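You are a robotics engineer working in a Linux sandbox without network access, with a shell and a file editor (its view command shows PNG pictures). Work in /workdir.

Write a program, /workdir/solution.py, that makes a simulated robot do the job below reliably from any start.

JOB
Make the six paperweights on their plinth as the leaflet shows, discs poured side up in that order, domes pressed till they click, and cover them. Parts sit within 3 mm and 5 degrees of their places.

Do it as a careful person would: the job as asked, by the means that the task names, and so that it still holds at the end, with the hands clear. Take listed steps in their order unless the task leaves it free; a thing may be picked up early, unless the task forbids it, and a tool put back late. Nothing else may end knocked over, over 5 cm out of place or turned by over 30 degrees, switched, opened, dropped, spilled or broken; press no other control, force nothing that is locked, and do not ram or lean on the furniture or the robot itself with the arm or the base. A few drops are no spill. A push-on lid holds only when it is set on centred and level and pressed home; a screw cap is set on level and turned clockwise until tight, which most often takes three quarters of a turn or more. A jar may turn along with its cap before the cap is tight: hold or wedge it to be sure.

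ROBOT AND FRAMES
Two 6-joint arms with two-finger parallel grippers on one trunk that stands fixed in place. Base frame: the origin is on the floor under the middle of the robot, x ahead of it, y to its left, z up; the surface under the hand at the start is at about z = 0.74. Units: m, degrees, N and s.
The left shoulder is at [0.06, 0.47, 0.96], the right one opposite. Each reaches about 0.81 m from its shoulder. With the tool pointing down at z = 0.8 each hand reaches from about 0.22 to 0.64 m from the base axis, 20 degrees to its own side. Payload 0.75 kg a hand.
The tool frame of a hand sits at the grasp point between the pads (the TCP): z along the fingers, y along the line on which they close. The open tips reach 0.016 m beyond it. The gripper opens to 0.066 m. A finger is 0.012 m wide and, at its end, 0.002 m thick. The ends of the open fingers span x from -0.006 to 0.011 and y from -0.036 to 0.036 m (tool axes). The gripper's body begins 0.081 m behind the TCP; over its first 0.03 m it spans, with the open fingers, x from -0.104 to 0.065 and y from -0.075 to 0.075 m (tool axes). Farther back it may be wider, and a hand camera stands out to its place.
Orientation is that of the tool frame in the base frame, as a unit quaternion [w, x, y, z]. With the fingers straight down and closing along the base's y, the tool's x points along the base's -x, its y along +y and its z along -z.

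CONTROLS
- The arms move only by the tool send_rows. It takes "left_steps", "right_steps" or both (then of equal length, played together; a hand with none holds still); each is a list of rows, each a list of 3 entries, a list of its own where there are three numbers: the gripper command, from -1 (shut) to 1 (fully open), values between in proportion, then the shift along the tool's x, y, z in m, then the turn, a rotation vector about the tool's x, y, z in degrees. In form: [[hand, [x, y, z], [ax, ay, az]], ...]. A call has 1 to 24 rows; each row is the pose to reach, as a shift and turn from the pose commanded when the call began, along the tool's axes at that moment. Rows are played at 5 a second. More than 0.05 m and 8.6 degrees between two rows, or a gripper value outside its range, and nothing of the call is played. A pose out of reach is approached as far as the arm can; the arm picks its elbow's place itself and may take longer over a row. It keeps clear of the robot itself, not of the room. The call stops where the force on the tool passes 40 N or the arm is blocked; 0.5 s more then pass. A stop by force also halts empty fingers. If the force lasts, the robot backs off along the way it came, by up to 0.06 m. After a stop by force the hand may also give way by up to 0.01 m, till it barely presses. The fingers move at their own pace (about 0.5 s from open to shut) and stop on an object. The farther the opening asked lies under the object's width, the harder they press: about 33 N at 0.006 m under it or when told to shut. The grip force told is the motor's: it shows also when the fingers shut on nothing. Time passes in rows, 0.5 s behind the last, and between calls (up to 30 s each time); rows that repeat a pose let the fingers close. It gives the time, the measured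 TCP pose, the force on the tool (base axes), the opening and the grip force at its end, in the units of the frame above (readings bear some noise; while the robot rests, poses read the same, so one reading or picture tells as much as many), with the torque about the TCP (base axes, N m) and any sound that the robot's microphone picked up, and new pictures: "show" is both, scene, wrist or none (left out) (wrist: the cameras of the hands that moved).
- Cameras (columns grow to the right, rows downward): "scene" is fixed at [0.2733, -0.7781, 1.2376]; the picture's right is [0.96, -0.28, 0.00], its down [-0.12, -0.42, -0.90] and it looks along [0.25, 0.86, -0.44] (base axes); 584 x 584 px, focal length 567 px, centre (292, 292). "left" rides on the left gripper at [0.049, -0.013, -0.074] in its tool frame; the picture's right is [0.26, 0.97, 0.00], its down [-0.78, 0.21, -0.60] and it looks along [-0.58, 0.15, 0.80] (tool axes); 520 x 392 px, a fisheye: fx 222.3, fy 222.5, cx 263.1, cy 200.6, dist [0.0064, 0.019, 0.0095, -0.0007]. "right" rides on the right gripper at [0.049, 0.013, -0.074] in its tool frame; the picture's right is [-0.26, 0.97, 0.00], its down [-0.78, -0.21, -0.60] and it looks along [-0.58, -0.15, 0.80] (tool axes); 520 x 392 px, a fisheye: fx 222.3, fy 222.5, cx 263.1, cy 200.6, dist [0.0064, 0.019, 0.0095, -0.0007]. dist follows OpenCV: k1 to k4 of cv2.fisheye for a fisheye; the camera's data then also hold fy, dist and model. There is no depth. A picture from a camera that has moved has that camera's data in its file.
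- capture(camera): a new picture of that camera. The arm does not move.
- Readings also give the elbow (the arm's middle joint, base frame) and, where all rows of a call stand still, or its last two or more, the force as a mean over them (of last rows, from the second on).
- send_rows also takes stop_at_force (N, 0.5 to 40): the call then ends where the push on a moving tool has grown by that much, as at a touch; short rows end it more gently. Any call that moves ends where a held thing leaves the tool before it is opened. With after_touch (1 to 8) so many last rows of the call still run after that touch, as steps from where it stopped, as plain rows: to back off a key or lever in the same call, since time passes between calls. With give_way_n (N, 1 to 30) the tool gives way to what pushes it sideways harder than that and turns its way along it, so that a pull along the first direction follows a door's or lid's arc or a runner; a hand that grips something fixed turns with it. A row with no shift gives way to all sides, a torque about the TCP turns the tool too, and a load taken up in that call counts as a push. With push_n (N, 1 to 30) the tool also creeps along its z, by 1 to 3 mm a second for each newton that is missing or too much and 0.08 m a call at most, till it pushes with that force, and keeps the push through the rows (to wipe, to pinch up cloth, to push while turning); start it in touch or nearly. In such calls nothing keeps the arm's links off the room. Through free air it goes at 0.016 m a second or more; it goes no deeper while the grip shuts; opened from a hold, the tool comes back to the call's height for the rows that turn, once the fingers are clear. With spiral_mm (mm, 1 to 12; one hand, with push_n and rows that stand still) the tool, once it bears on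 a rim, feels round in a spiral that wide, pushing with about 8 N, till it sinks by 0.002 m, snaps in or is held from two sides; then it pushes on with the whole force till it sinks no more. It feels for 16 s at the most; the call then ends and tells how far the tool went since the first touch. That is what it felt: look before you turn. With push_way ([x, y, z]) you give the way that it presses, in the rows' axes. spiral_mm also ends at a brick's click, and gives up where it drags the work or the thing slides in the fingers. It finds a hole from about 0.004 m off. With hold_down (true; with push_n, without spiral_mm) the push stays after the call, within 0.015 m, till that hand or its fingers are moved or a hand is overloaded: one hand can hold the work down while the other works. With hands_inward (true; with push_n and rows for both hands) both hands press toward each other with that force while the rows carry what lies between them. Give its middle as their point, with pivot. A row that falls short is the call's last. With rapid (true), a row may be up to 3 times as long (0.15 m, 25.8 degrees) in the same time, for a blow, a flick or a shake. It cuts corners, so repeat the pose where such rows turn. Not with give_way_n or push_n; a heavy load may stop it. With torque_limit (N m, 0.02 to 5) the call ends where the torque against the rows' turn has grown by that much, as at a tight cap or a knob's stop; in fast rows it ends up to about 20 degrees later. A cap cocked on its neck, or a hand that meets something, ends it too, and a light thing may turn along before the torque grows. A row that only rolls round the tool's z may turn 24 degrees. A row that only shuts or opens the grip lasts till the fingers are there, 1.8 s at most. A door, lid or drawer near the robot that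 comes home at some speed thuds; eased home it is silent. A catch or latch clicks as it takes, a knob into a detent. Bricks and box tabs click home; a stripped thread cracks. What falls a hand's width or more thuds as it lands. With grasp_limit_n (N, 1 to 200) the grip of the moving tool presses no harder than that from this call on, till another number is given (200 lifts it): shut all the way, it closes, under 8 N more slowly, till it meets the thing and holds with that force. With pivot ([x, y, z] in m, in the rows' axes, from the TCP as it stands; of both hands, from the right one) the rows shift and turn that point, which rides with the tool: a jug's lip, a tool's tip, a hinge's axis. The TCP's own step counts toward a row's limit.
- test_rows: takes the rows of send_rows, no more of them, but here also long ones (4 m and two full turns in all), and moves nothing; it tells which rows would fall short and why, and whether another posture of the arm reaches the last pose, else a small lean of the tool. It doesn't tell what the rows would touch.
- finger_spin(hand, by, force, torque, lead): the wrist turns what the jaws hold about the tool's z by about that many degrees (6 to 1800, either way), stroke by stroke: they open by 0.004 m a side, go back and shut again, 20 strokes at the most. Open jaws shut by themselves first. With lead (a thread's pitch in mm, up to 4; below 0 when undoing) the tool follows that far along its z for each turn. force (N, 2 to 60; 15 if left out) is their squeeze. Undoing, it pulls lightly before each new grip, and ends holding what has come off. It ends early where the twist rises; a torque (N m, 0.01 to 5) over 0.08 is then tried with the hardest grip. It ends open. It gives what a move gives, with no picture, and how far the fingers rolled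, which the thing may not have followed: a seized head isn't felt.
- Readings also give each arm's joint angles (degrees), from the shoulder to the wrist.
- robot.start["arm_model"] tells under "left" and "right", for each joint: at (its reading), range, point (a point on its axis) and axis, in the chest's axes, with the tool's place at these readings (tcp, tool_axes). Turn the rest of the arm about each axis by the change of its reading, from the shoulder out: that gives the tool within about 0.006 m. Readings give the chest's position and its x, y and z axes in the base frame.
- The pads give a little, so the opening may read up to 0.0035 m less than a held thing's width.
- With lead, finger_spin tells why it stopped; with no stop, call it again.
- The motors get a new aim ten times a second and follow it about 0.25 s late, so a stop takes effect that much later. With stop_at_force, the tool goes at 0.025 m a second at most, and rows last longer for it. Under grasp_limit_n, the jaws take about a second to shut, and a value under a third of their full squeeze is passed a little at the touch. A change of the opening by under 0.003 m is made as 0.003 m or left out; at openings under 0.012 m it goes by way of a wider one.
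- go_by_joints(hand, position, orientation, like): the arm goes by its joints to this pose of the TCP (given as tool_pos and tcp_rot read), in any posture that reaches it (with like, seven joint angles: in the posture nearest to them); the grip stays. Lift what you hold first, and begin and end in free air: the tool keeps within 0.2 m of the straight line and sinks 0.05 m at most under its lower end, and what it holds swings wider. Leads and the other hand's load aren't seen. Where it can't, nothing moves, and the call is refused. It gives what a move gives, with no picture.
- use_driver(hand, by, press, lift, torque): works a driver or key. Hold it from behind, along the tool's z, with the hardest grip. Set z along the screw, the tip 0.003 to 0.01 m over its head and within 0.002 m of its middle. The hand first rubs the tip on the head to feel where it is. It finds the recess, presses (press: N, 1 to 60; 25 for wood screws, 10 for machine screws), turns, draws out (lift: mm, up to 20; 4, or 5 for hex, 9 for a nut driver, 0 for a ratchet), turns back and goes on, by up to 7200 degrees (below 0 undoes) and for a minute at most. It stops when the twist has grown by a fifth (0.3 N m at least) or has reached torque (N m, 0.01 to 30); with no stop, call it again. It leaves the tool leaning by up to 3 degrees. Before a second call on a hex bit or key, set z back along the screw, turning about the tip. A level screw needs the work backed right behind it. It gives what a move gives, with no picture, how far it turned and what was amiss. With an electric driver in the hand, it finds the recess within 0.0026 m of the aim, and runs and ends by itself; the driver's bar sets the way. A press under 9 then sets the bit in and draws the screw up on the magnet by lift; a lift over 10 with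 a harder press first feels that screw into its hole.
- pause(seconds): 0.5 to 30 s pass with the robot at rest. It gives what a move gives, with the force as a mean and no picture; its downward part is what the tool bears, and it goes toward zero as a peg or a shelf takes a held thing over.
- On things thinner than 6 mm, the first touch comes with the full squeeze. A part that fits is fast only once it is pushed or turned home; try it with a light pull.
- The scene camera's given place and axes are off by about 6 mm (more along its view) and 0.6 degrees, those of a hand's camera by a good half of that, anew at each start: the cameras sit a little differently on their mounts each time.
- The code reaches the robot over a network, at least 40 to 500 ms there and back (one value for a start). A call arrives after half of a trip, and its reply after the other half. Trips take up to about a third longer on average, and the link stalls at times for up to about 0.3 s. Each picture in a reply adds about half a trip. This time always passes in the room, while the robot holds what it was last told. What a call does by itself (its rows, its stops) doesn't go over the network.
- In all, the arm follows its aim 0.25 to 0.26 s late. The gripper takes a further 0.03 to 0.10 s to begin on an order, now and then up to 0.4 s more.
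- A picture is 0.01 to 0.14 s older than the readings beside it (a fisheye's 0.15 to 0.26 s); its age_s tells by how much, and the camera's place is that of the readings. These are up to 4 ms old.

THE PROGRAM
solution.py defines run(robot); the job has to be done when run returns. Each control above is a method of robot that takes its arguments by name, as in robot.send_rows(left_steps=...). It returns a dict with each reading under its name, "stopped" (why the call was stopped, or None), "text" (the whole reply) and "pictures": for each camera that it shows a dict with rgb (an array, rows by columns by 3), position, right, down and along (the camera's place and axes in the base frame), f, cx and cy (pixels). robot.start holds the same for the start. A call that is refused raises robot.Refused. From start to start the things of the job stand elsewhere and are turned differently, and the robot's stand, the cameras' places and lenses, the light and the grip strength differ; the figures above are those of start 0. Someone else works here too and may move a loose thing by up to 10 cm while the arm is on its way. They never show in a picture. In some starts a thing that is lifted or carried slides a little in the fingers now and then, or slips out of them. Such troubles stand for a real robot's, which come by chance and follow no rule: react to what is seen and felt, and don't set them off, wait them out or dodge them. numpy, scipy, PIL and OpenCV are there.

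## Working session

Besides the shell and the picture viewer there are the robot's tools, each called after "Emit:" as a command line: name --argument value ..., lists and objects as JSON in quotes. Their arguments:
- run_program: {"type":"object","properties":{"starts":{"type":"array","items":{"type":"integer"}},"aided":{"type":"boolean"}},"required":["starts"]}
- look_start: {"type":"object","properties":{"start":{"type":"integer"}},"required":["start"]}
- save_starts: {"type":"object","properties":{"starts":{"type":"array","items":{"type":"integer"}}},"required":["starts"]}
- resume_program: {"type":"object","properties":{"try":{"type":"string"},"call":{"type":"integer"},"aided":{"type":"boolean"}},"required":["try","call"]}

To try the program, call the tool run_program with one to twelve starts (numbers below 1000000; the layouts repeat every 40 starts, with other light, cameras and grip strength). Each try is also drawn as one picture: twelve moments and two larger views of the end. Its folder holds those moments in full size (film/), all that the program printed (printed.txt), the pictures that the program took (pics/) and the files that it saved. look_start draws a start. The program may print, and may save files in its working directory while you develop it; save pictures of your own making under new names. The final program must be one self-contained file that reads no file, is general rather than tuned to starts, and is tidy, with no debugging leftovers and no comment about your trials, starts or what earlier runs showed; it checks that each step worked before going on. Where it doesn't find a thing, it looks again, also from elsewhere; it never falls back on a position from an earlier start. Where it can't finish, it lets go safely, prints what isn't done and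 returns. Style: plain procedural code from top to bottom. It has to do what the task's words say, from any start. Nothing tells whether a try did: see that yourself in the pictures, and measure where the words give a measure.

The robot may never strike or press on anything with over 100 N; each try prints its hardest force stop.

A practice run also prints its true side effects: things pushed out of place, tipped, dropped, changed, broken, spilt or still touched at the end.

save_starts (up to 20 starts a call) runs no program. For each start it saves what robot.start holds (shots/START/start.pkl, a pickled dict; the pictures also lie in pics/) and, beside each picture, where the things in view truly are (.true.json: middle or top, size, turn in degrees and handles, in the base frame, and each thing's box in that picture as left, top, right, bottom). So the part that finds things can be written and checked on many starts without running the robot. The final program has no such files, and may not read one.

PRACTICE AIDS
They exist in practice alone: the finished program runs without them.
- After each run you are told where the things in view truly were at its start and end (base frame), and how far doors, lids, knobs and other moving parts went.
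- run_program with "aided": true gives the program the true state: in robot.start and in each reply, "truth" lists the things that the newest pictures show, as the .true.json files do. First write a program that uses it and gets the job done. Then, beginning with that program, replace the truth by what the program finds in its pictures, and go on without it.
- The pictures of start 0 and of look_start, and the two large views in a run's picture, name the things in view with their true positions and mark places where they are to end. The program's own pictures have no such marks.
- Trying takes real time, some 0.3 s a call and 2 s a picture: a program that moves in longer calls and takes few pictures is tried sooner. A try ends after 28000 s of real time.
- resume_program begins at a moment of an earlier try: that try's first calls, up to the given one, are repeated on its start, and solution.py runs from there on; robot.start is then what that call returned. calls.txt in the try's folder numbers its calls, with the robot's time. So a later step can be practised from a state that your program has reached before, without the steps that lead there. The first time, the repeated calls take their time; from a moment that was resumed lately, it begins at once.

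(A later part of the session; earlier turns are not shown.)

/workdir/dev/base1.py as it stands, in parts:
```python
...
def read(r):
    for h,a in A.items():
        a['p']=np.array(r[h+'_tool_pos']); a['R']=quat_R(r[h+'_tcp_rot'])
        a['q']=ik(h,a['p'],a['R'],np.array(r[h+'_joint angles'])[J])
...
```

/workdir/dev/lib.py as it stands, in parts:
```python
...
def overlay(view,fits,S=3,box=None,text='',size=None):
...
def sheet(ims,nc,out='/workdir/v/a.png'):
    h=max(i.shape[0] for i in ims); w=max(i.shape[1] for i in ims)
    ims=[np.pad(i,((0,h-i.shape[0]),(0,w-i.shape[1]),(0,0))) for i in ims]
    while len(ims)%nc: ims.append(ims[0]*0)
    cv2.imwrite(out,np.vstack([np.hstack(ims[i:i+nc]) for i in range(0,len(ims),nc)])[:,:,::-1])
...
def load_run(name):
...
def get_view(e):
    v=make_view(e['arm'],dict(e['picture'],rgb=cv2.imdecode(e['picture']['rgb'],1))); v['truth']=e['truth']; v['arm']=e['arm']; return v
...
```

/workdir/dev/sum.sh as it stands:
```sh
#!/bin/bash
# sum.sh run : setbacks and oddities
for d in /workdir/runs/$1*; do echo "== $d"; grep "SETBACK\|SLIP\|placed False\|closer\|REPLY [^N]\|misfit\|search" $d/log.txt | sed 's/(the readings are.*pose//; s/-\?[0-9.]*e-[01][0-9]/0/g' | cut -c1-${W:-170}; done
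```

Emit:
run_program --starts '[4,14,15,16,17,18,19,47,45,46]'

```text
start 4: the program ran to its end; ended at 834 s after 405 calls; force stops 0; side effects: none; picture: runs/033_start4/film.png
truly, at the start (base frame, m): slate plinth middle [0.488, -0.052, 0.752], turned -2.0 degrees; metal setting middle [0.483, 0.231, 0.758], turned 106.0 degrees; teal poured disc middle [0.483, -0.341, 0.759], turned -96.0 degrees; metal setting middle [0.498, 0.152, 0.758], turned -90.0 degrees; orange poured disc middle [0.541, -0.348, 0.759], turned -96.0 degrees; metal setting middle [0.569, 0.225, 0.758], turned -90.0 degrees; purple poured disc middle [0.497, -0.218, 0.759], turned -96.0 degrees; metal setting middle [0.57, 0.153, 0.758], turned -90.0 degrees; yellow poured disc middle [0.547, -0.286, 0.759], turned -96.0 degrees; metal setting middle [0.641, 0.225, 0.758], turned -90.0 degrees; blue poured disc middle [0.554, -0.224, 0.759], turned -96.0 degrees; metal setting middle [0.652, 0.142, 0.758], turned -66.0 degrees; pink poured disc middle [0.49, -0.28, 0.759], turned -96.0 degrees; clear cover middle [0.672, -0.3, 0.784], turned -96.0 degrees; glass dome middle [0.496, 0.368, 0.76], turned -90.0 degrees; glass dome middle [0.497, 0.296, 0.76], turned -90.0 degrees
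truly, at the end (base frame, m): slate plinth middle [0.31, -0.005, 0.752], turned -4.0 degrees; metal setting middle [0.374, -0.044, 0.77], turned 75.0 degrees; teal poured disc middle [0.245, 0.032, 0.775], turned -45.0 degrees; metal setting middle [0.242, -0.035, 0.77], turned -120.0 degrees; orange poured disc middle [0.313, 0.026, 0.775], turned -31.0 degrees; metal setting middle [0.379, 0.022, 0.77], turned -121.0 degrees; metal setting middle [0.309, -0.039, 0.77], turned -122.0 degrees; yellow poured disc middle [0.242, -0.034, 0.775], turned -50.0 degrees; metal setting middle [0.313, 0.027, 0.77], turned -127.0 degrees; blue poured disc middle [0.308, -0.038, 0.775], turned -65.0 degrees; metal setting middle [0.246, 0.032, 0.77], turned -101.0 degrees; pink poured disc middle [0.374, -0.044, 0.775], turned -62.0 degrees; clear cover middle [0.31, -0.006, 0.791], turned -4.0 degrees; glass dome middle [0.374, -0.044, 0.784], turned -133.0 degrees; glass dome middle [0.309, -0.039, 0.784], turned -133.0 degrees; glass dome middle [0.242, -0.035, 0.784], turned -146.0 degrees

start 14: the program ran to its end; ended at 828 s after 391 calls; force stops 0; side effects: none; picture: runs/033_start14/film.png
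truly, at the start (base frame, m): slate plinth middle [0.452, 0.066, 0.752], turned -34.0 degrees; metal setting middle [0.453, 0.324, 0.758], turned -90.0 degrees; teal poured disc middle [0.435, -0.252, 0.759], turned -90.0 degrees; metal setting middle [0.453, 0.252, 0.758], turned -90.0 degrees; orange poured disc middle [0.493, -0.251, 0.759], turned -90.0 degrees; metal setting middle [0.525, 0.324, 0.758], turned -90.0 degrees; purple poured disc middle [0.434, -0.128, 0.759], turned -90.0 degrees; metal setting middle [0.525, 0.252, 0.758], turned -90.0 degrees; yellow poured disc middle [0.492, -0.189, 0.759], turned -90.0 degrees; metal setting middle [0.597, 0.324, 0.758], turned -90.0 degrees; blue poured disc middle [0.492, -0.127, 0.759], turned -90.0 degrees; metal setting middle [0.6, 0.229, 0.758], turned 97.0 degrees; pink poured disc middle [0.434, -0.19, 0.759], turned -90.0 degrees; clear cover middle [0.617, -0.189, 0.784], turned -90.0 degrees; glass dome middle [0.453, 0.468, 0.76], turned -90.0 degrees; glass dome middle [0.41, 0.396, 0.759], turned 111.0 degrees
truly, at the end (base frame, m): slate plinth middle [0.333, 0.01, 0.752], turned -33.0 degrees; metal setting middle [0.261, 0.018, 0.77], turned -139.0 degrees; teal poured disc middle [0.296, 0.072, 0.775], turned -39.0 degrees; metal setting middle [0.371, -0.055, 0.77], turned -117.0 degrees; orange poured disc middle [0.352, 0.035, 0.775], turned -53.0 degrees; metal setting middle [0.406, 0.002, 0.77], turned -126.0 degrees; purple poured disc middle [0.407, 0.003, 0.775], turned -180.0 degrees; metal setting middle [0.316, -0.019, 0.77], turned -128.0 degrees; yellow poured disc middle [0.261, 0.017, 0.775], turned -49.0 degrees; metal setting middle [0.351, 0.036, 0.77], turned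 -134.0 degrees; blue poured disc middle [0.316, -0.018, 0.775], turned -61.0 degrees; metal setting middle [0.296, 0.072, 0.77], turned 67.0 degrees; pink poured disc middle [0.371, -0.054, 0.775], turned -62.0 degrees; clear cover middle [0.332, 0.01, 0.791], turned -33.0 degrees; glass dome middle [0.316, -0.019, 0.784], turned -153.0 degrees; glass dome middle [0.371, -0.055, 0.784], turned 66.0 degrees

start 15: the program ran to its end; ended at 585 s after 209 calls; force stops 1, the hardest at 40 N; side effects: none; picture: runs/033_start15/film.png
truly, at the start (base frame, m): slate plinth middle [0.576, 0.02, 0.752], turned 58.0 degrees; metal setting middle [0.514, 0.258, 0.758], turned -3.0 degrees; teal poured disc middle [0.49, -0.307, 0.759], turned -90.0 degrees; metal setting middle [0.503, 0.202, 0.758], turned -90.0 degrees; orange poured disc middle [0.548, -0.307, 0.759], turned -90.0 degrees; metal setting middle [0.575, 0.274, 0.758], turned -90.0 degrees; purple poured disc middle [0.49, -0.183, 0.759], turned -90.0 degrees; metal setting middle [0.575, 0.202, 0.758], turned -90.0 degrees; yellow poured disc middle [0.548, -0.245, 0.759], turned -90.0 degrees; metal setting middle [0.647, 0.274, 0.758], turned -90.0 degrees; blue poured disc middle [0.548, -0.183, 0.759], turned -90.0 degrees; metal setting middle [0.647, 0.202, 0.758], turned -90.0 degrees; pink poured disc middle [0.49, -0.245, 0.759], turned -90.0 degrees; clear cover middle [0.673, -0.245, 0.784], turned -90.0 degrees; glass dome middle [0.458, 0.427, 0.758], turned -36.0 degrees; glass dome middle [0.508, 0.322, 0.76], turned 11.0 degrees
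truly, at the end (base frame, m): slate plinth middle [0.324, 0.013, 0.752], turned 59.0 degrees; metal setting middle [0.261, -0.026, 0.77], turned -31.0 degrees; teal poured disc middle [0.49, -0.307, 0.759], turned -90.0 degrees; metal setting middle [0.295, 0.031, 0.77], turned -120.0 degrees; orange poured disc middle [0.548, -0.307, 0.759], turned -90.0 degrees; metal setting middle [0.329, 0.087, 0.77], turned -123.0 degrees; purple poured disc middle [0.49, -0.183, 0.759], turned -90.0 degrees; metal setting middle [0.317, -0.06, 0.77], turned -127.0 degrees; yellow poured disc middle [0.548, -0.245, 0.759], turned -90.0 degrees; metal setting middle [0.647, 0.274, 0.758], turned -90.0 degrees; blue poured disc middle [0.548, -0.183, 0.759], turned -90.0 degrees; metal setting middle [0.352, -0.005, 0.77], turned -123.0 degrees; pink poured disc middle [0.49, -0.245, 0.759], turned -90.0 degrees; clear cover middle [0.673, -0.245, 0.784], turned -90.0 degrees; glass dome middle [0.458, 0.427, 0.758], turned -36.0 degrees; glass dome middle [0.508, 0.322, 0.76], turned 11.0 degrees
Stopped: the setting of the teal paperweight could not be placed. Not done: teal setting, pink disc, blue disc, yellow disc, purple disc, orange disc, teal disc, pink dome, blue dome, yellow dome, purple dome, orange dome, teal dome, cover.

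start 16: the program ran to its end; ended at 776 s after 377 calls; force stops 0; side effects: none; picture: runs/033_start16/film.png
truly, at the start (base frame, m): slate plinth middle [0.557, 0.021, 0.752], turned -122.0 degrees; metal setting middle [0.492, 0.275, 0.758], turned 125.0 degrees; teal poured disc middle [0.49, -0.307, 0.759], turned -90.0 degrees; metal setting middle [0.503, 0.202, 0.758], turned -90.0 degrees; orange poured disc middle [0.548, -0.307, 0.759], turned -90.0 degrees; metal setting middle [0.575, 0.274, 0.758], turned -90.0 degrees; purple poured disc middle [0.49, -0.183, 0.759], turned -90.0 degrees; metal setting middle [0.575, 0.202, 0.758], turned -90.0 degrees; yellow poured disc middle [0.548, -0.245, 0.759], turned -90.0 degrees; metal setting middle [0.647, 0.274, 0.758], turned -90.0 degrees; blue poured disc middle [0.548, -0.183, 0.759], turned -90.0 degrees; metal setting middle [0.647, 0.202, 0.758], turned -90.0 degrees; pink poured disc middle [0.49, -0.245, 0.759], turned -90.0 degrees; clear cover middle [0.673, -0.245, 0.784], turned -90.0 degrees; glass dome middle [0.458, 0.427, 0.758], turned -114.0 degrees; glass dome middle [0.47, 0.351, 0.76], turned -144.0 degrees
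truly, at the end (base frame, m): slate plinth middle [0.317, 0.005, 0.752], turned -121.0 degrees; metal setting middle [0.254, -0.035, 0.77], turned 85.0 degrees; teal poured disc middle [0.38, 0.043, 0.775], turned -68.0 degrees; metal setting middle [0.29, 0.021, 0.77], turned -121.0 degrees; orange poured disc middle [0.346, -0.013, 0.775], turned -36.0 degrees; metal setting middle [0.324, 0.078, 0.77], turned -125.0 degrees; purple poured disc middle [0.311, -0.069, 0.775], turned -70.0 degrees; metal setting middle [0.312, -0.07, 0.77], turned -132.0 degrees; yellow poured disc middle [0.323, 0.077, 0.775], turned -50.0 degrees; metal setting middle [0.345, -0.013, 0.77], turned -131.0 degrees; blue poured disc middle [0.289, 0.021, 0.775], turned -55.0 degrees; metal setting middle [0.38, 0.043, 0.77], turned -117.0 degrees; pink poured disc middle [0.254, -0.036, 0.775], turned -47.0 degrees; clear cover middle [0.317, 0.005, 0.791], turned -121.0 degrees; glass dome middle [0.254, -0.035, 0.784], turned -175.0 degrees; glass dome middle [0.29, 0.021, 0.784], turned 173.0 degrees

start 17: the program ran to its end; ended at 815 s after 383 calls; force stops 0; side effects: none; picture: runs/033_start17/film.png
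truly, at the start (base frame, m): slate plinth middle [0.528, 0.017, 0.752], turned -50.0 degrees; metal setting middle [0.453, 0.274, 0.758], turned -90.0 degrees; teal poured disc middle [0.44, -0.307, 0.759], turned -90.0 degrees; metal setting middle [0.453, 0.202, 0.758], turned -90.0 degrees; orange poured disc middle [0.498, -0.307, 0.759], turned -90.0 degrees; metal setting middle [0.525, 0.274, 0.758], turned -90.0 degrees; purple poured disc middle [0.44, -0.183, 0.759], turned -90.0 degrees; metal setting middle [0.525, 0.202, 0.758], turned -90.0 degrees; yellow poured disc middle [0.498, -0.245, 0.759], turned -90.0 degrees; metal setting middle [0.597, 0.274, 0.758], turned -90.0 degrees; blue poured disc middle [0.498, -0.183, 0.759], turned -90.0 degrees; metal setting middle [0.597, 0.202, 0.758], turned -90.0 degrees; pink poured disc middle [0.44, -0.245, 0.759], turned -90.0 degrees; clear cover middle [0.623, -0.245, 0.784], turned -90.0 degrees; glass dome middle [0.45, 0.435, 0.76], turned 26.0 degrees; glass dome middle [0.453, 0.346, 0.76], turned -90.0 degrees
truly, at the end (base frame, m): slate plinth middle [0.328, 0.006, 0.752], turned -41.0 degrees; metal setting middle [0.356, -0.064, 0.77], turned -122.0 degrees; teal poured disc middle [0.299, 0.072, 0.775], turned -48.0 degrees; metal setting middle [0.306, -0.021, 0.77], turned -119.0 degrees; orange poured disc middle [0.349, 0.029, 0.775], turned -50.0 degrees; metal setting middle [0.256, 0.023, 0.77], turned -131.0 degrees; purple poured disc middle [0.398, -0.015, 0.775], turned -74.0 degrees; metal setting middle [0.35, 0.03, 0.77], turned -130.0 degrees; yellow poured disc middle [0.257, 0.023, 0.775], turned -47.0 degrees; metal setting middle [0.3, 0.073, 0.77], turned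 -129.0 degrees; blue poured disc middle [0.307, -0.021, 0.775], turned -63.0 degrees; metal setting middle [0.399, -0.014, 0.77], turned -120.0 degrees; pink poured disc middle [0.357, -0.064, 0.775], turned -66.0 degrees; clear cover middle [0.328, 0.005, 0.791], turned -41.0 degrees; glass dome middle [0.356, -0.064, 0.784], turned -34.0 degrees; glass dome middle [0.306, -0.021, 0.784], turned -139.0 degrees

start 18: the program ran to its end; ended at 684 s after 278 calls; force stops 0; side effects: pw cup5 is still touched; picture: runs/033_start18/film.png
truly, at the start (base frame, m): slate plinth middle [0.553, -0.035, 0.752], turned -80.0 degrees; metal setting middle [0.503, 0.224, 0.758], turned -90.0 degrees; teal poured disc middle [0.492, -0.352, 0.759], turned -90.0 degrees; metal setting middle [0.477, 0.158, 0.758], turned -84.0 degrees; orange poured disc middle [0.55, -0.352, 0.759], turned -90.0 degrees; metal setting middle [0.575, 0.224, 0.758], turned -90.0 degrees; purple poured disc middle [0.492, -0.228, 0.759], turned -90.0 degrees; metal setting middle [0.575, 0.152, 0.758], turned -90.0 degrees; yellow poured disc middle [0.55, -0.29, 0.759], turned -90.0 degrees; metal setting middle [0.634, 0.226, 0.758], turned 95.0 degrees; blue poured disc middle [0.55, -0.228, 0.759], turned -90.0 degrees; metal setting middle [0.661, 0.161, 0.758], turned -117.0 degrees; pink poured disc middle [0.492, -0.29, 0.759], turned -90.0 degrees; clear cover middle [0.675, -0.29, 0.784], turned -90.0 degrees; glass dome middle [0.469, 0.384, 0.76], turned 35.0 degrees; glass dome middle [0.503, 0.296, 0.76], turned -90.0 degrees
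truly, at the end (base frame, m): slate plinth middle [0.289, -0.007, 0.752], turned -93.0 degrees; metal setting middle [0.253, -0.071, 0.77], turned -131.0 degrees; teal poured disc middle [0.492, -0.352, 0.759], turned -90.0 degrees; metal setting middle [0.255, -0.005, 0.77], turned -115.0 degrees; orange poured disc middle [0.316, -0.465, 0.967], turned -94.0 degrees; metal setting middle [0.259, 0.061, 0.77], turned -131.0 degrees; purple poured disc middle [0.319, -0.076, 0.775], turned -59.0 degrees; metal setting middle [0.32, -0.076, 0.77], turned -124.0 degrees; yellow poured disc middle [0.259, 0.061, 0.775], turned -26.0 degrees; metal setting middle [0.317, -0.465, 0.962], turned -12.0 degrees; blue poured disc middle [0.255, -0.006, 0.775], turned -49.0 degrees; metal setting middle [0.326, 0.056, 0.77], turned -147.0 degrees; pink poured disc middle [0.253, -0.071, 0.775], turned -48.0 degrees; clear cover middle [0.675, -0.29, 0.784], turned -90.0 degrees; glass dome middle [0.469, 0.384, 0.76], turned 35.0 degrees; glass dome middle [0.503, 0.296, 0.76], turned -90.0 degrees
Stopped: the disc of the orange paperweight could not be placed. Not done: orange disc, teal disc, pink dome, blue dome, yellow dome, purple dome, orange dome, teal dome, cover.

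start 19: the program ran to its end; ended at 898 s after 410 calls; force stops 0; side effects: none; picture: runs/033_start19/film.png
truly, at the start (base frame, m): slate plinth middle [0.566, 0.071, 0.752], turned -101.0 degrees; metal setting middle [0.503, 0.324, 0.758], turned -90.0 degrees; teal poured disc middle [0.487, -0.26, 0.759], turned -94.0 degrees; metal setting middle [0.458, 0.245, 0.756], turned 156.0 degrees; orange poured disc middle [0.544, -0.265, 0.759], turned -94.0 degrees; metal setting middle [0.575, 0.324, 0.758], turned -90.0 degrees; purple poured disc middle [0.496, -0.137, 0.759], turned -94.0 degrees; metal setting middle [0.575, 0.252, 0.758], turned -90.0 degrees; yellow poured disc middle [0.549, -0.203, 0.759], turned -94.0 degrees; metal setting middle [0.647, 0.324, 0.758], turned -90.0 degrees; blue poured disc middle [0.554, -0.141, 0.759], turned -94.0 degrees; metal setting middle [0.647, 0.252, 0.758], turned -90.0 degrees; pink poured disc middle [0.491, -0.199, 0.759], turned -94.0 degrees; clear cover middle [0.674, -0.212, 0.784], turned -94.0 degrees; glass dome middle [0.503, 0.468, 0.76], turned -90.0 degrees; glass dome middle [0.476, 0.389, 0.76], turned -69.0 degrees
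truly, at the end (base frame, m): slate plinth middle [0.301, 0.024, 0.752], turned -94.0 degrees; metal setting middle [0.268, 0.025, 0.77], turned -138.0 degrees; teal poured disc middle [0.34, 0.087, 0.775], turned -77.0 degrees; metal setting middle [0.264, -0.041, 0.77], turned 119.0 degrees; orange poured disc middle [0.334, 0.021, 0.775], turned -24.0 degrees; metal setting middle [0.273, 0.091, 0.77], turned -135.0 degrees; metal setting middle [0.335, 0.02, 0.77], turned -119.0 degrees; yellow poured disc middle [0.274, 0.09, 0.775], turned -49.0 degrees; metal setting middle [0.34, 0.086, 0.77], turned -130.0 degrees; blue poured disc middle [0.268, 0.026, 0.775], turned -61.0 degrees; metal setting middle [0.329, -0.045, 0.77], turned -131.0 degrees; pink poured disc middle [0.265, -0.04, 0.775], turned -119.0 degrees; clear cover middle [0.301, 0.023, 0.791], turned -94.0 degrees; glass dome middle [0.268, 0.025, 0.784], turned -154.0 degrees; glass dome middle [0.264, -0.041, 0.784], turned -125.0 degrees; glass dome middle [0.273, 0.091, 0.784], turned -149.0 degrees

start 47: the program ran to its end; ended at 950 s after 429 calls; force stops 1, the hardest at 40 N; side effects: none; picture: runs/033_start47/film.png
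truly, at the start (base frame, m): slate plinth middle [0.526, 0.005, 0.752], turned 10.0 degrees; metal setting middle [0.432, 0.278, 0.758], turned 128.0 degrees; teal poured disc middle [0.434, -0.318, 0.759], turned -93.0 degrees; metal setting middle [0.429, 0.192, 0.758], turned 74.0 degrees; orange poured disc middle [0.492, -0.32, 0.759], turned -93.0 degrees; metal setting middle [0.525, 0.274, 0.758], turned -90.0 degrees; purple poured disc middle [0.44, -0.194, 0.759], turned -93.0 degrees; metal setting middle [0.549, 0.195, 0.758], turned 122.0 degrees; yellow poured disc middle [0.495, -0.259, 0.759], turned -93.0 degrees; metal setting middle [0.597, 0.274, 0.758], turned -90.0 degrees; blue poured disc middle [0.498, -0.197, 0.759], turned -93.0 degrees; metal setting middle [0.642, 0.211, 0.756], turned -32.0 degrees; pink poured disc middle [0.437, -0.256, 0.759], turned -93.0 degrees; clear cover middle [0.62, -0.264, 0.784], turned -93.0 degrees; glass dome middle [0.434, 0.41, 0.76], turned 81.0 degrees; glass dome middle [0.453, 0.346, 0.76], turned -90.0 degrees
truly, at the end (base frame, m): slate plinth middle [0.324, 0.006, 0.752], turned 13.0 degrees; metal setting middle [0.251, 0.023, 0.77], turned 89.0 degrees; teal poured disc middle [0.434, -0.318, 0.759], turned -93.0 degrees; metal setting middle [0.316, 0.039, 0.77], turned 52.0 degrees; orange poured disc middle [0.492, -0.32, 0.759], turned -93.0 degrees; metal setting middle [0.38, 0.052, 0.77], turned -120.0 degrees; purple poured disc middle [0.264, -0.04, 0.765], turned 53.0 degrees; metal setting middle [0.394, -0.011, 0.77], turned 96.0 degrees; yellow poured disc middle [0.38, 0.053, 0.775], turned -61.0 degrees; metal setting middle [0.331, -0.026, 0.77], turned -131.0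 degrees; blue poured disc middle [0.316, 0.038, 0.775], turned -58.0 degrees; metal setting middle [0.642, 0.211, 0.756], turned -32.0 degrees; pink poured disc middle [0.251, 0.023, 0.775], turned -52.0 degrees; clear cover middle [0.62, -0.264, 0.784], turned -93.0 degrees; glass dome middle [0.434, 0.41, 0.76], turned 81.0 degrees; glass dome middle [0.453, 0.346, 0.76], turned -90.0 degrees
Stopped: the disc of the purple paperweight could not be placed. Not done: purple disc, orange disc, teal disc, pink dome, blue dome, yellow dome, purple dome, orange dome, teal dome, cover.

start 45: the program ran to its end; ended at 674 s after 297 calls; force stops 1, the hardest at 40 N; side effects: pw cup1 is still touched; picture: runs/033_start45/film.png
truly, at the start (base frame, m): slate plinth middle [0.45, -0.015, 0.752], turned 7.0 degrees; metal setting middle [0.426, 0.266, 0.758], turned -25.0 degrees; teal poured disc middle [0.44, -0.307, 0.759], turned -90.0 degrees; metal setting middle [0.407, 0.195, 0.756], turned -1.0 degrees; orange poured disc middle [0.498, -0.307, 0.759], turned -90.0 degrees; metal setting middle [0.525, 0.274, 0.758], turned -90.0 degrees; purple poured disc middle [0.44, -0.183, 0.759], turned -90.0 degrees; metal setting middle [0.525, 0.202, 0.758], turned -90.0 degrees; yellow poured disc middle [0.498, -0.245, 0.759], turned -90.0 degrees; metal setting middle [0.592, 0.256, 0.758], turned -111.0 degrees; blue poured disc middle [0.498, -0.183, 0.759], turned -90.0 degrees; metal setting middle [0.622, 0.174, 0.758], turned 145.0 degrees; pink poured disc middle [0.44, -0.245, 0.759], turned -90.0 degrees; clear cover middle [0.623, -0.245, 0.784], turned -90.0 degrees; glass dome middle [0.417, 0.423, 0.76], turned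 -101.0 degrees; glass dome middle [0.453, 0.346, 0.76], turned -90.0 degrees
truly, at the end (base frame, m): slate plinth middle [0.304, -0.017, 0.752], turned 9.0 degrees; metal setting middle [0.198, 0.126, 0.997], turned -59.0 degrees; teal poured disc middle [0.44, -0.307, 0.759], turned -90.0 degrees; metal setting middle [0.407, 0.195, 0.756], turned -1.0 degrees; orange poured disc middle [0.498, -0.307, 0.759], turned -90.0 degrees; metal setting middle [0.525, 0.274, 0.758], turned -90.0 degrees; purple poured disc middle [0.44, -0.183, 0.759], turned -90.0 degrees; metal setting middle [0.525, 0.202, 0.758], turned -90.0 degrees; yellow poured disc middle [0.498, -0.245, 0.759], turned -90.0 degrees; metal setting middle [0.592, 0.256, 0.758], turned -111.0 degrees; blue poured disc middle [0.498, -0.183, 0.759], turned -90.0 degrees; metal setting middle [0.622, 0.174, 0.758], turned 145.0 degrees; pink poured disc middle [0.44, -0.245, 0.759], turned -90.0 degrees; clear cover middle [0.623, -0.245, 0.784], turned -90.0 degrees; glass dome middle [0.417, 0.423, 0.76], turned -101.0 degrees; glass dome middle [0.453, 0.346, 0.76], turned -90.0 degrees
Stopped: row 1 steps farther than a row can; nothing moved. Not done: pink setting, blue setting, yellow setting, purple setting, orange setting, teal setting, pink disc, blue disc, yellow disc, purple disc, orange disc, teal disc, pink dome, blue dome, yellow dome, purple dome, orange dome, teal dome, cover.
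The left hand is not clear: row 5 steps farther than a row can; nothing moved.

start 46: the program ran to its end; ended at 778 s after 365 calls; force stops 0; side effects: none; picture: runs/033_start46/film.png
truly, at the start (base frame, m): slate plinth middle [0.477, 0.003, 0.752], turned -85.0 degrees; metal setting middle [0.413, 0.28, 0.758], turned -153.0 degrees; teal poured disc middle [0.44, -0.311, 0.759], turned -89.0 degrees; metal setting middle [0.444, 0.21, 0.758], turned -164.0 degrees; orange poured disc middle [0.498, -0.309, 0.759], turned -89.0 degrees; metal setting middle [0.497, 0.284, 0.758], turned -72.0 degrees; purple poured disc middle [0.438, -0.187, 0.759], turned -89.0 degrees; metal setting middle [0.523, 0.21, 0.758], turned -85.0 degrees; yellow poured disc middle [0.497, -0.248, 0.759], turned -89.0 degrees; metal setting middle [0.588, 0.288, 0.758], turned -85.0 degrees; blue poured disc middle [0.496, -0.186, 0.759], turned -89.0 degrees; metal setting middle [0.607, 0.194, 0.758], turned 152.0 degrees; pink poured disc middle [0.439, -0.249, 0.759], turned -89.0 degrees; clear cover middle [0.622, -0.245, 0.784], turned -89.0 degrees; glass dome middle [0.432, 0.418, 0.76], turned -85.0 degrees; glass dome middle [0.438, 0.347, 0.76], turned -85.0 degrees
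truly, at the end (base frame, m): slate plinth middle [0.292, 0.005, 0.752], turned -81.0 degrees; metal setting middle [0.271, -0.065, 0.77], turned 164.0 degrees; teal poured disc middle [0.314, 0.075, 0.775], turned -49.0 degrees; metal setting middle [0.259, -0.001, 0.77], turned 164.0 degrees; orange poured disc middle [0.323, 0.01, 0.775], turned -31.0 degrees; metal setting middle [0.25, 0.064, 0.77], turned -114.0 degrees; purple poured disc middle [0.336, -0.055, 0.775], turned -67.0 degrees; metal setting middle [0.336, -0.056, 0.77], turned -117.0 degrees; yellow poured disc middle [0.25, 0.064, 0.775], turned -45.0 degrees; metal setting middle [0.323, 0.009, 0.77], turned -128.0 degrees; blue poured disc middle [0.258, 0.0, 0.775], turned -53.0 degrees; metal setting middle [0.314, 0.075, 0.77], turned 120.0 degrees; pink poured disc middle [0.271, -0.064, 0.775], turned -58.0 degrees; clear cover middle [0.292, 0.005, 0.791], turned -81.0 degrees; glass dome middle [0.271, -0.065, 0.784], turned -148.0 degrees; glass dome middle [0.259, -0.001, 0.784], turned -135.0 degrees
```

```bash
cd /workdir; sed -i 's/\\|misfit\\|search//' dev/sum.sh; W=130 dev/sum.sh 033 | awk '/^==/{n=0} n++<16'
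```

```text
== /workdir/runs/033_start14
c62 v23 closer setting [450.5 315.8 748.2] 0.528 2.3
c78 v30 closer setting [522.3 314.7 748.9] 0.493 1.8
c214 v79 closer teal [685.5 -407.8 748.1] 0.394 0.129
c239 v88 SETBACK the dome needs another grip
== /workdir/runs/033_start15
c134 v46 SETBACK the setting is not where it was seen
c136 v48 SETBACK the setting is not where it was seen
c142 v54 closer setting [318.4 123.4 746.7] 0.296 0.715
c144 v56 closer setting [379.5 48.6 761.1] 0.426 0.297
c145 v57 SETBACK the setting is not where it was seen
c147 v59 closer setting [379.0 48.7 762.6] 0.389 0.366
c148 v60 SETBACK the setting is not where it was seen
c157 v69 closer setting [289.0 76.5 761.3] 0.305 0.415
c158 v70 closer setting [320.0 124.9 753.0] 0.288 0.21
c162 v73 REPLY stopped in row 6 (left hand): the force on the tool passed its limit at 40 N  is now the measured one) (13.4 4.1 -0
c162 v73 SETBACK the arm was stopped on its way
c170 v80 closer setting [455.5 -3.08 726.0] 0.227 0.33
c172 v82 closer setting [285.9 75.5 761.5] 0.316 0.15
c176 v85 REPLY stopped in row 11 (left hand): the arm was blocked (hand on something outside); the commanded pose is now the measu
c176 v85 SETBACK the arm was stopped on its way
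== /workdir/runs/033_start16
== /workdir/runs/033_start17
c76 v28 SETBACK the setting is not where it was seen
c175 v66 SETBACK the disc needs another grip
== /workdir/runs/033_start18
c32 v6 REPLY stopped in row 3 (right hand): the held thing left the tool; the commanded pose is now the measured one (stopped in r
c74 v25 closer None [359.4 121.0 752.7] 0.2 0.221
c223 v77 placed False disc orange orange (0.702 44 [-1.23 0.56 -0.04] 0) (0.742 44 [0.16 0.72 3.38] 7.3)
c224 v78 placed False disc orange orange (0.675 44 [-1.09 0.54 0.07] 0) (0.737 44 [0.14 0.73 3.23] 6.4)
c229 v80 SETBACK the disc was not gripped
c234 v82 SETBACK the disc was not gripped
c241 v84 SETBACK the disc was not gripped
c249 v86 SETBACK the disc was not gripped
c255 v88 SETBACK the disc was not gripped
c260 v90 SETBACK the disc was not gripped
c265 v92 SETBACK the disc was not gripped
c271 v94 SETBACK the disc was not gripped
c276 v96 SETBACK the disc was not gripped
== /workdir/runs/033_start19
c17 v3 REPLY stopped in row 5 (left hand): the held thing left the tool; the commanded pose is now the measured one (stopped in ro
c80 v28 closer setting [351.3 110.8 731.8] 0.281 0.51
c97 v34 closer setting [352.3 111.0 738.5] 0.249 0.227
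c98 v35 SETBACK the setting is not where it was seen
c113 v42 closer setting [352.4 113.7 728.0] 0.269 0.328
c132 v49 closer setting [637.9 310.8 750.2] 0.592 0.904
c178 v66 SETBACK the disc needs another grip
== /workdir/runs/033_start4
c50 v19 SETBACK the setting is not where it was seen
c125 v50 SETBACK the setting needs another grip
c321 v110 placed False dome purple dome (0.439 111 [-0.94 0.95 -0.18] 0) (0.57 111 [0.51 0.30 3.13] 1.0)
== /workdir/runs/033_start45
c76 v25 SETBACK the setting does not go in
c130 v39 SETBACK the setting does not go in
c177 v53 SETBACK the setting does not go in
c180 v53 REPLY stopped in row 3 (left hand): the force on the tool passed its limit at 40 N  is now the measured one) (3.7 -4.4 1.
c222 v61 SETBACK the setting does not go in
c236 v63 SETBACK the fingers do not get down beside the setting
c245 v65 SETBACK the fingers do not get down beside the setting
c254 v67 SETBACK the fingers do not get down beside the setting
c293 v75 SETBACK the setting does not go in
== /workdir/runs/033_start46
== /workdir/runs/033_start47
c98 v36 closer setting [592.7 281.6 748.4] 0.509 1.2
c114 v43 closer setting [400.4 89.0 734.7] 0.265 0.189
c116 v45 closer setting [637.1 219.5 744.1] 0.332 0.767
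c118 v47 SETBACK the setting is not where it was seen
c121 v50 closer setting [404.3 90.7 740.6] 0.286 0.293
c123 v52 closer setting [637.9 219.5 743.2] 0.323 0.724
c125 v54 SETBACK the setting is not where it was seen
c127 v56 closer dome [527.2 360.0 749.1] 0.467 0.446
c129 v58 closer setting [399.5 95.7 738.1] 0.247 0.84
c134 v63 closer setting [392.8 -4.87 761.4] 0.424 0.8
c135 v64 SETBACK the setting is not where it was seen
c137 v66 closer setting [393.0 -4.92 761.9] 0.393 0.0438
c138 v67 SETBACK the setting is not where it was seen
c146 v75 closer setting [429.1 -11.2 759.1] 0.195 0.0652
c152 v81 closer setting [393.3 -5.25 762.4] 0.402 0.319
```

```bash
cd /workdir && awk '{c=substr($1,2)+0} c>=129&&c<=137' runs/033_start15/log.txt | grep -v miss | cut -c1-330; echo; awk '{c=substr($1,2)+0} c>=113&&c<=126' runs/033_start47/log.txt | grep -v miss | cut -c1-330; grep "survey" runs/033_start15/log.txt | sed -n 6,16p | cut -c1-250
```

```text
c131 v43    plinth 0.67 181 [-0.03 0.24 0.08] tilt 0.299
c131 v43 placed True setting orange setting (0.583 169 [0.64 0.84 -0.39] 0) (0.573 170 [0.60 0.98 -0.38] 0.695)
c131 v43    foot 0.573 169 [0.23 -0.97 0.00]
c131 v43 ===== setting teal
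c132 v44 survey setting ((dome [647.8 338.7 743.7] 0.446) (dome [571.9 338.9 748.5] 0.43) (dome [503.6 315.6 755.6] 0.541) (dome [574.0 412.0 746.1] 0.436) (dome [649.0 412.4 742.7] 0.403) (setting [381.6 58.8 763.6] 0.272) (setting [633.0 267.0 749.7] 0.298) (dome [458.4 411.3 753.4] 0.333) (setting [418.4 75.6 741.3] 0.347))
c133 v45 survey setting ((dome [643.6 336.7 750.7] 0.45) (dome [572.2 337.2 752.6] 0.473) (setting [644.1 265.3 748.4] 0.491) (setting [799.8 169.0 744.0] 0.289) (dome [645.9 409.4 737.0] 0.386) (setting [812.8 217.1 748.6] 0.3) (setting [575.0 405.4 742.5] 0.336) (setting [820.4 45.4 745.6] 0.431))
c134 v46 hover setting 0.365 190 [0.26 0.32 2.61] [644.3 265.7 751.0] tilt 0.393 (1.5e-15 12.0)
c134 v46 SETBACK the setting is not where it was seen
c134 v46 ===== setting teal
c135 v47 survey setting ((dome [573.7 408.8 756.2] 0.528) (dome [645.3 408.8 750.7] 0.452) (dome [572.7 337.6 760.0] 0.524) (dome [643.9 337.0 751.7] 0.445) (setting [644.1 265.5 749.6] 0.487) (setting [848.2 199.2 745.9] 0.324) (setting [814.2 170.3 744.9] 0.325) (setting [831.4 214.8 745.0] 0.332) (setting [828.7 158.2 747.5] 
c136 v48 hover setting 0.376 188 [0.36 0.15 0.85] [644.4 265.6 750.5] tilt 0.542 (-1.19e-15 12.0)
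c136 v48 SETBACK the setting is not where it was seen
c136 v48 ===== setting teal
c137 v49 survey setting ((dome [574.0 409.4 755.2] 0.533) (dome [645.5 409.0 750.4] 0.473) (dome [644.4 337.3 751.4] 0.461) (dome [573.8 337.5 759.1] 0.521) (setting [644.0 265.7 750.2] 0.487) (setting [853.0 197.5 744.7] 0.352) (setting [812.8 169.9 744.6] 0.338) (setting [864.8 137.6 747.9] 0.291) (setting [819.4 193.5 747.3] 

c113 v42 survey setting ((dome [592.1 352.3 747.5] 0.435) (dome [448.1 350.3 753.6] 0.471) (dome [527.8 358.8 749.0] 0.438) (setting [375.7 58.1 759.9] 0.507) (dome [519.8 423.2 738.3] 0.348) (setting [585.5 415.4 747.0] 0.322) (setting [640.6 217.1 739.8] 0.393) (dome [430.1 418.0 744.9] 0.48) (setting [403.1 98.7 749.5] 0.296)
c114 v43 closer setting [400.4 89.0 734.7] 0.265 0.189
c115 v44 survey setting ((dome [593.0 352.5 754.0] 0.524) (setting [633.6 220.5 751.7] 0.298) (setting [753.9 120.0 746.3] 0.312) (setting [760.5 156.5 749.5] 0.308) (setting [792.4 94.2 751.3] 0.31) (setting [830.5 178.7 746.5] 0.321) (setting [786.5 269.7 744.0] 0.266))
c116 v45 closer setting [637.1 219.5 744.1] 0.332 0.767
c117 v46 survey setting ((dome [589.8 353.1 748.5] 0.437) (dome [524.8 359.9 757.3] 0.537) (dome [517.7 424.1 751.7] 0.456) (dome [588.8 424.0 750.3] 0.433) (dome [448.4 353.8 757.5] 0.557) (setting [432.3 414.8 746.5] 0.46))
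c118 v47 hover dome 0.378 192 [-4.68 0.75 0.47] [427.6 415.6 747.0] tilt 0.755 (3.58e-15 -0)
c118 v47 SETBACK the setting is not where it was seen
c118 v47 ===== setting teal
c119 v48 survey setting ((dome [444.0 353.4 761.7] 0.548) (dome [592.5 423.3 743.1] 0.413) (dome [426.2 415.6 757.6] 0.53) (dome [587.9 352.6 746.8] 0.469) (dome [517.4 423.1 747.3] 0.443) (dome [520.8 359.6 745.7] 0.353))
c120 v49 survey setting ((dome [448.4 352.1 753.9] 0.553) (dome [592.1 352.4 746.9] 0.432) (dome [527.7 358.5 748.7] 0.424) (setting [375.6 56.2 757.9] 0.532) (dome [520.3 424.5 735.3] 0.36) (setting [585.7 415.5 746.6] 0.323) (setting [636.6 217.1 745.3] 0.385) (dome [434.6 415.3 750.9] 0.387) (setting [404.0 95.0 747.1] 0.299)
c121 v50 closer setting [404.3 90.7 740.6] 0.286 0.293
c122 v51 survey setting ((dome [592.5 352.5 754.2] 0.519) (setting [755.4 123.9 746.4] 0.35) (setting [637.8 218.4 741.6] 0.368) (setting [759.2 157.3 750.6] 0.313) (setting [800.0 87.0 745.2] 0.368) (setting [830.4 179.8 745.7] 0.324) (setting [789.8 269.4 743.2] 0.304) (setting [741.9 278.0 743.1] 0.277))
c123 v52 closer setting [637.9 219.5 743.2] 0.323 0.724
c124 v53 survey setting ((dome [589.6 353.0 749.3] 0.43) (dome [524.8 360.1 758.4] 0.518) (dome [589.5 424.2 749.3] 0.431) (dome [517.4 423.7 753.8] 0.462) (dome [448.2 353.7 757.4] 0.541) (setting [432.6 414.4 749.3] 0.45))
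c125 v54 hover dome 0.381 192 [-4.98 1.14 -2.67] [427.6 415.5 746.6] tilt 0.489 (-8.09e-16 -0)
c125 v54 SETBACK the setting is not where it was seen
c125 v54 ===== setting teal
c126 v55 survey setting ((dome [443.6 353.6 763.1] 0.55) (dome [594.1 349.9 741.3] 0.436) (dome [593.6 423.3 741.4] 0.406) (dome [426.2 414.9 758.3] 0.525) (dome [517.9 423.1 746.3] 0.418) (setting [519.9 359.7 742.9] 0.341))
c119 v39 survey setting ((dome [571.6 337.8 755.5] 0.554) (dome [643.6 336.9 750.4] 0.426) (setting [643.8 192.8 746.9] 0.553) (setting [637.5 266.7 755.8] 0.364) (setting [812.9 165.9 743.5] 0.286) (dome [637.5 401.7 749.5] 0.344) (setting [817.5 22
c132 v44 survey setting ((dome [647.8 338.7 743.7] 0.446) (dome [571.9 338.9 748.5] 0.43) (dome [503.6 315.6 755.6] 0.541) (dome [574.0 412.0 746.1] 0.436) (dome [649.0 412.4 742.7] 0.403) (setting [381.6 58.8 763.6] 0.272) (setting [633.0 267.0 749.
c133 v45 survey setting ((dome [643.6 336.7 750.7] 0.45) (dome [572.2 337.2 752.6] 0.473) (setting [644.1 265.3 748.4] 0.491) (setting [799.8 169.0 744.0] 0.289) (dome [645.9 409.4 737.0] 0.386) (setting [812.8 217.1 748.6] 0.3) (setting [575.0 405.4
c135 v47 survey setting ((dome [573.7 408.8 756.2] 0.528) (dome [645.3 408.8 750.7] 0.452) (dome [572.7 337.6 760.0] 0.524) (dome [643.9 337.0 751.7] 0.445) (setting [644.1 265.5 749.6] 0.487) (setting [848.2 199.2 745.9] 0.324) (setting [814.2 170.3
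c137 v49 survey setting ((dome [574.0 409.4 755.2] 0.533) (dome [645.5 409.0 750.4] 0.473) (dome [644.4 337.3 751.4] 0.461) (dome [573.8 337.5 759.1] 0.521) (setting [644.0 265.7 750.2] 0.487) (setting [853.0 197.5 744.7] 0.352) (setting [812.8 169.9
c138 v50 survey setting ((dome [647.8 338.9 743.0] 0.451) (dome [503.5 315.9 754.8] 0.508) (dome [572.4 339.1 747.4] 0.431) (dome [573.9 411.8 746.1] 0.459) (dome [648.1 411.9 743.8] 0.423) (setting [381.8 59.5 762.6] 0.266) (setting [644.2 266.1 746
c139 v51 survey setting ((dome [572.3 338.3 754.5] 0.527) (dome [643.7 336.8 750.3] 0.445) (setting [644.2 265.8 748.7] 0.468) (setting [809.2 168.7 747.1] 0.311) (dome [644.7 408.5 738.8] 0.352) (setting [573.8 402.1 747.4] 0.313) (setting [832.3 21
c140 v52 survey setting ((dome [503.2 318.0 760.9] 0.58) (dome [644.7 337.2 745.5] 0.432) (dome [571.5 339.0 748.1] 0.412) (dome [646.0 409.4 745.9] 0.425) (dome [571.9 410.3 749.6] 0.46) (dome [458.3 421.3 749.9] 0.452))
c141 v53 survey setting ((dome [504.8 315.6 745.9] 0.434) (dome [460.7 425.5 743.2] 0.396) (setting [322.0 81.2 756.7] 0.436) (setting [317.3 129.8 747.2] 0.309))
c143 v55 survey setting ((setting [345.4 -9.79 760.3] 0.514) (setting [309.2 -65.1 759.1] 0.464) (setting [380.5 51.3 764.7] 0.415) (setting [292.3 30.5 768.0] 0.547) (setting [631.8 261.6 749.1] 0.277))
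c146 v58 survey setting ((setting [323.4 82.3 759.2] 0.537) (setting [345.5 -9.36 760.9] 0.473) (setting [252.7 -30.1 758.1] 0.521) (setting [290.6 32.3 767.4] 0.455) (setting [309.3 -64.8 759.0] 0.467) (setting [378.2 49.7 766.9] 0.386) (setting [47
```

```bash
cd /workdir && python3 - <<'EOF'
exec(open('/workdir/dev/lib.py').read())
ims=[]
V,K=load_run('033_start15')
for n in (46,48):
    f=[k for k in K if k['n']==n and k['tag']=='hover'][0]['fit']; ims.append(overlay(get_view(V[n]),[f],S=3,box=65,text=n))
ims.append(overlay(get_view(V[46]),[],S=3,box=(225,75,355,205)))
V,K=load_run('033_start47')
for n in (45,52,44): ims.append(overlay(get_view(V[n]),[],S=1 if n==44 else 3,box=None if n==44 else (200,70,330,200),text=n))
sheet(ims,3)
EOF
sed -n 1,44p src/d_plinth.py
```

```text
# ---------------------------------------------------------------- edge models

def crosses_cylinder(points, eye, radius, low, high):
    """Whether the lines from the points to the eye pass through an upright cylinder about the origin."""
    way = eye - points
    rise = np.maximum(way[:, 2], 1e-6)
    first, last = np.maximum((low - points[:, 2]) / rise, 0), np.minimum((high - points[:, 2]) / rise, 1)
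    nearest = -(points[:, :2] * way[:, :2]).sum(1) / ((way[:, :2] ** 2).sum(1) + 1e-12)
    closest = points[:, :2] + np.clip(nearest, first, last)[:, None] * way[:, :2]
    return (last > first) & (np.linalg.norm(closest, axis=1) < radius)


def in_sight(view, points, others):
    """Which points are not hidden by the given parts."""
    clear = np.ones(len(points), bool)
    for other in others:
        for radius, low, high in np.array(SHAPES[other['kind']]['hull']) * MM:
            clear &= ~crosses_cylinder((points - other['pos']) @ other['rot'], (view['pos'] - other['pos']) @ other['rot'],
                                       radius + 0.3 * MM, low, high + 0.3 * MM)
    return clear


def part_edges(kind, eye, count=44):
    """The circles and flanks of a round part that face an eye, all from the middle of its underside."""
    shape = SHAPES[kind]
    edges = [circle_edges(r * MM, z * MM, count) for r, z in shape['circles']]
    for radius, low, high in np.array(shape['solids']) * MM:
        if np.hypot(*eye[:2]) > 1.5 * radius:
            for way in (-1, 1):
                angle = np.arctan2(eye[1], eye[0]) + way * np.arccos(radius / np.hypot(*eye[:2]))
                x, y = radius * np.cos(angle), radius * np.sin(angle)
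                edges.append(line_edges([x, y, low], [x, y, high], count // 14))
    edges = np.vstack(edges)
    points, hidden = edges[:, :3], np.zeros(len(edges), bool)
    for radius, low, high in np.array(shape['solids']) * MM:
        hidden |= crosses_cylinder(points, eye, radius - 0.03 * MM, low, high - 0.03 * MM)
    if 'bore' in shape:
        mouth = points + (eye - points) * ((high - points[:, 2]) / (eye[2] - points[:, 2]))[:, None]
        inside = np.hypot(*points[:, :2].T) < (shape['bore'] + 0.1) * MM
        hidden[inside] = np.hypot(*mouth[inside, :2].T) > (shape['bore'] + 0.01) * MM
    return edges[~hidden]
```

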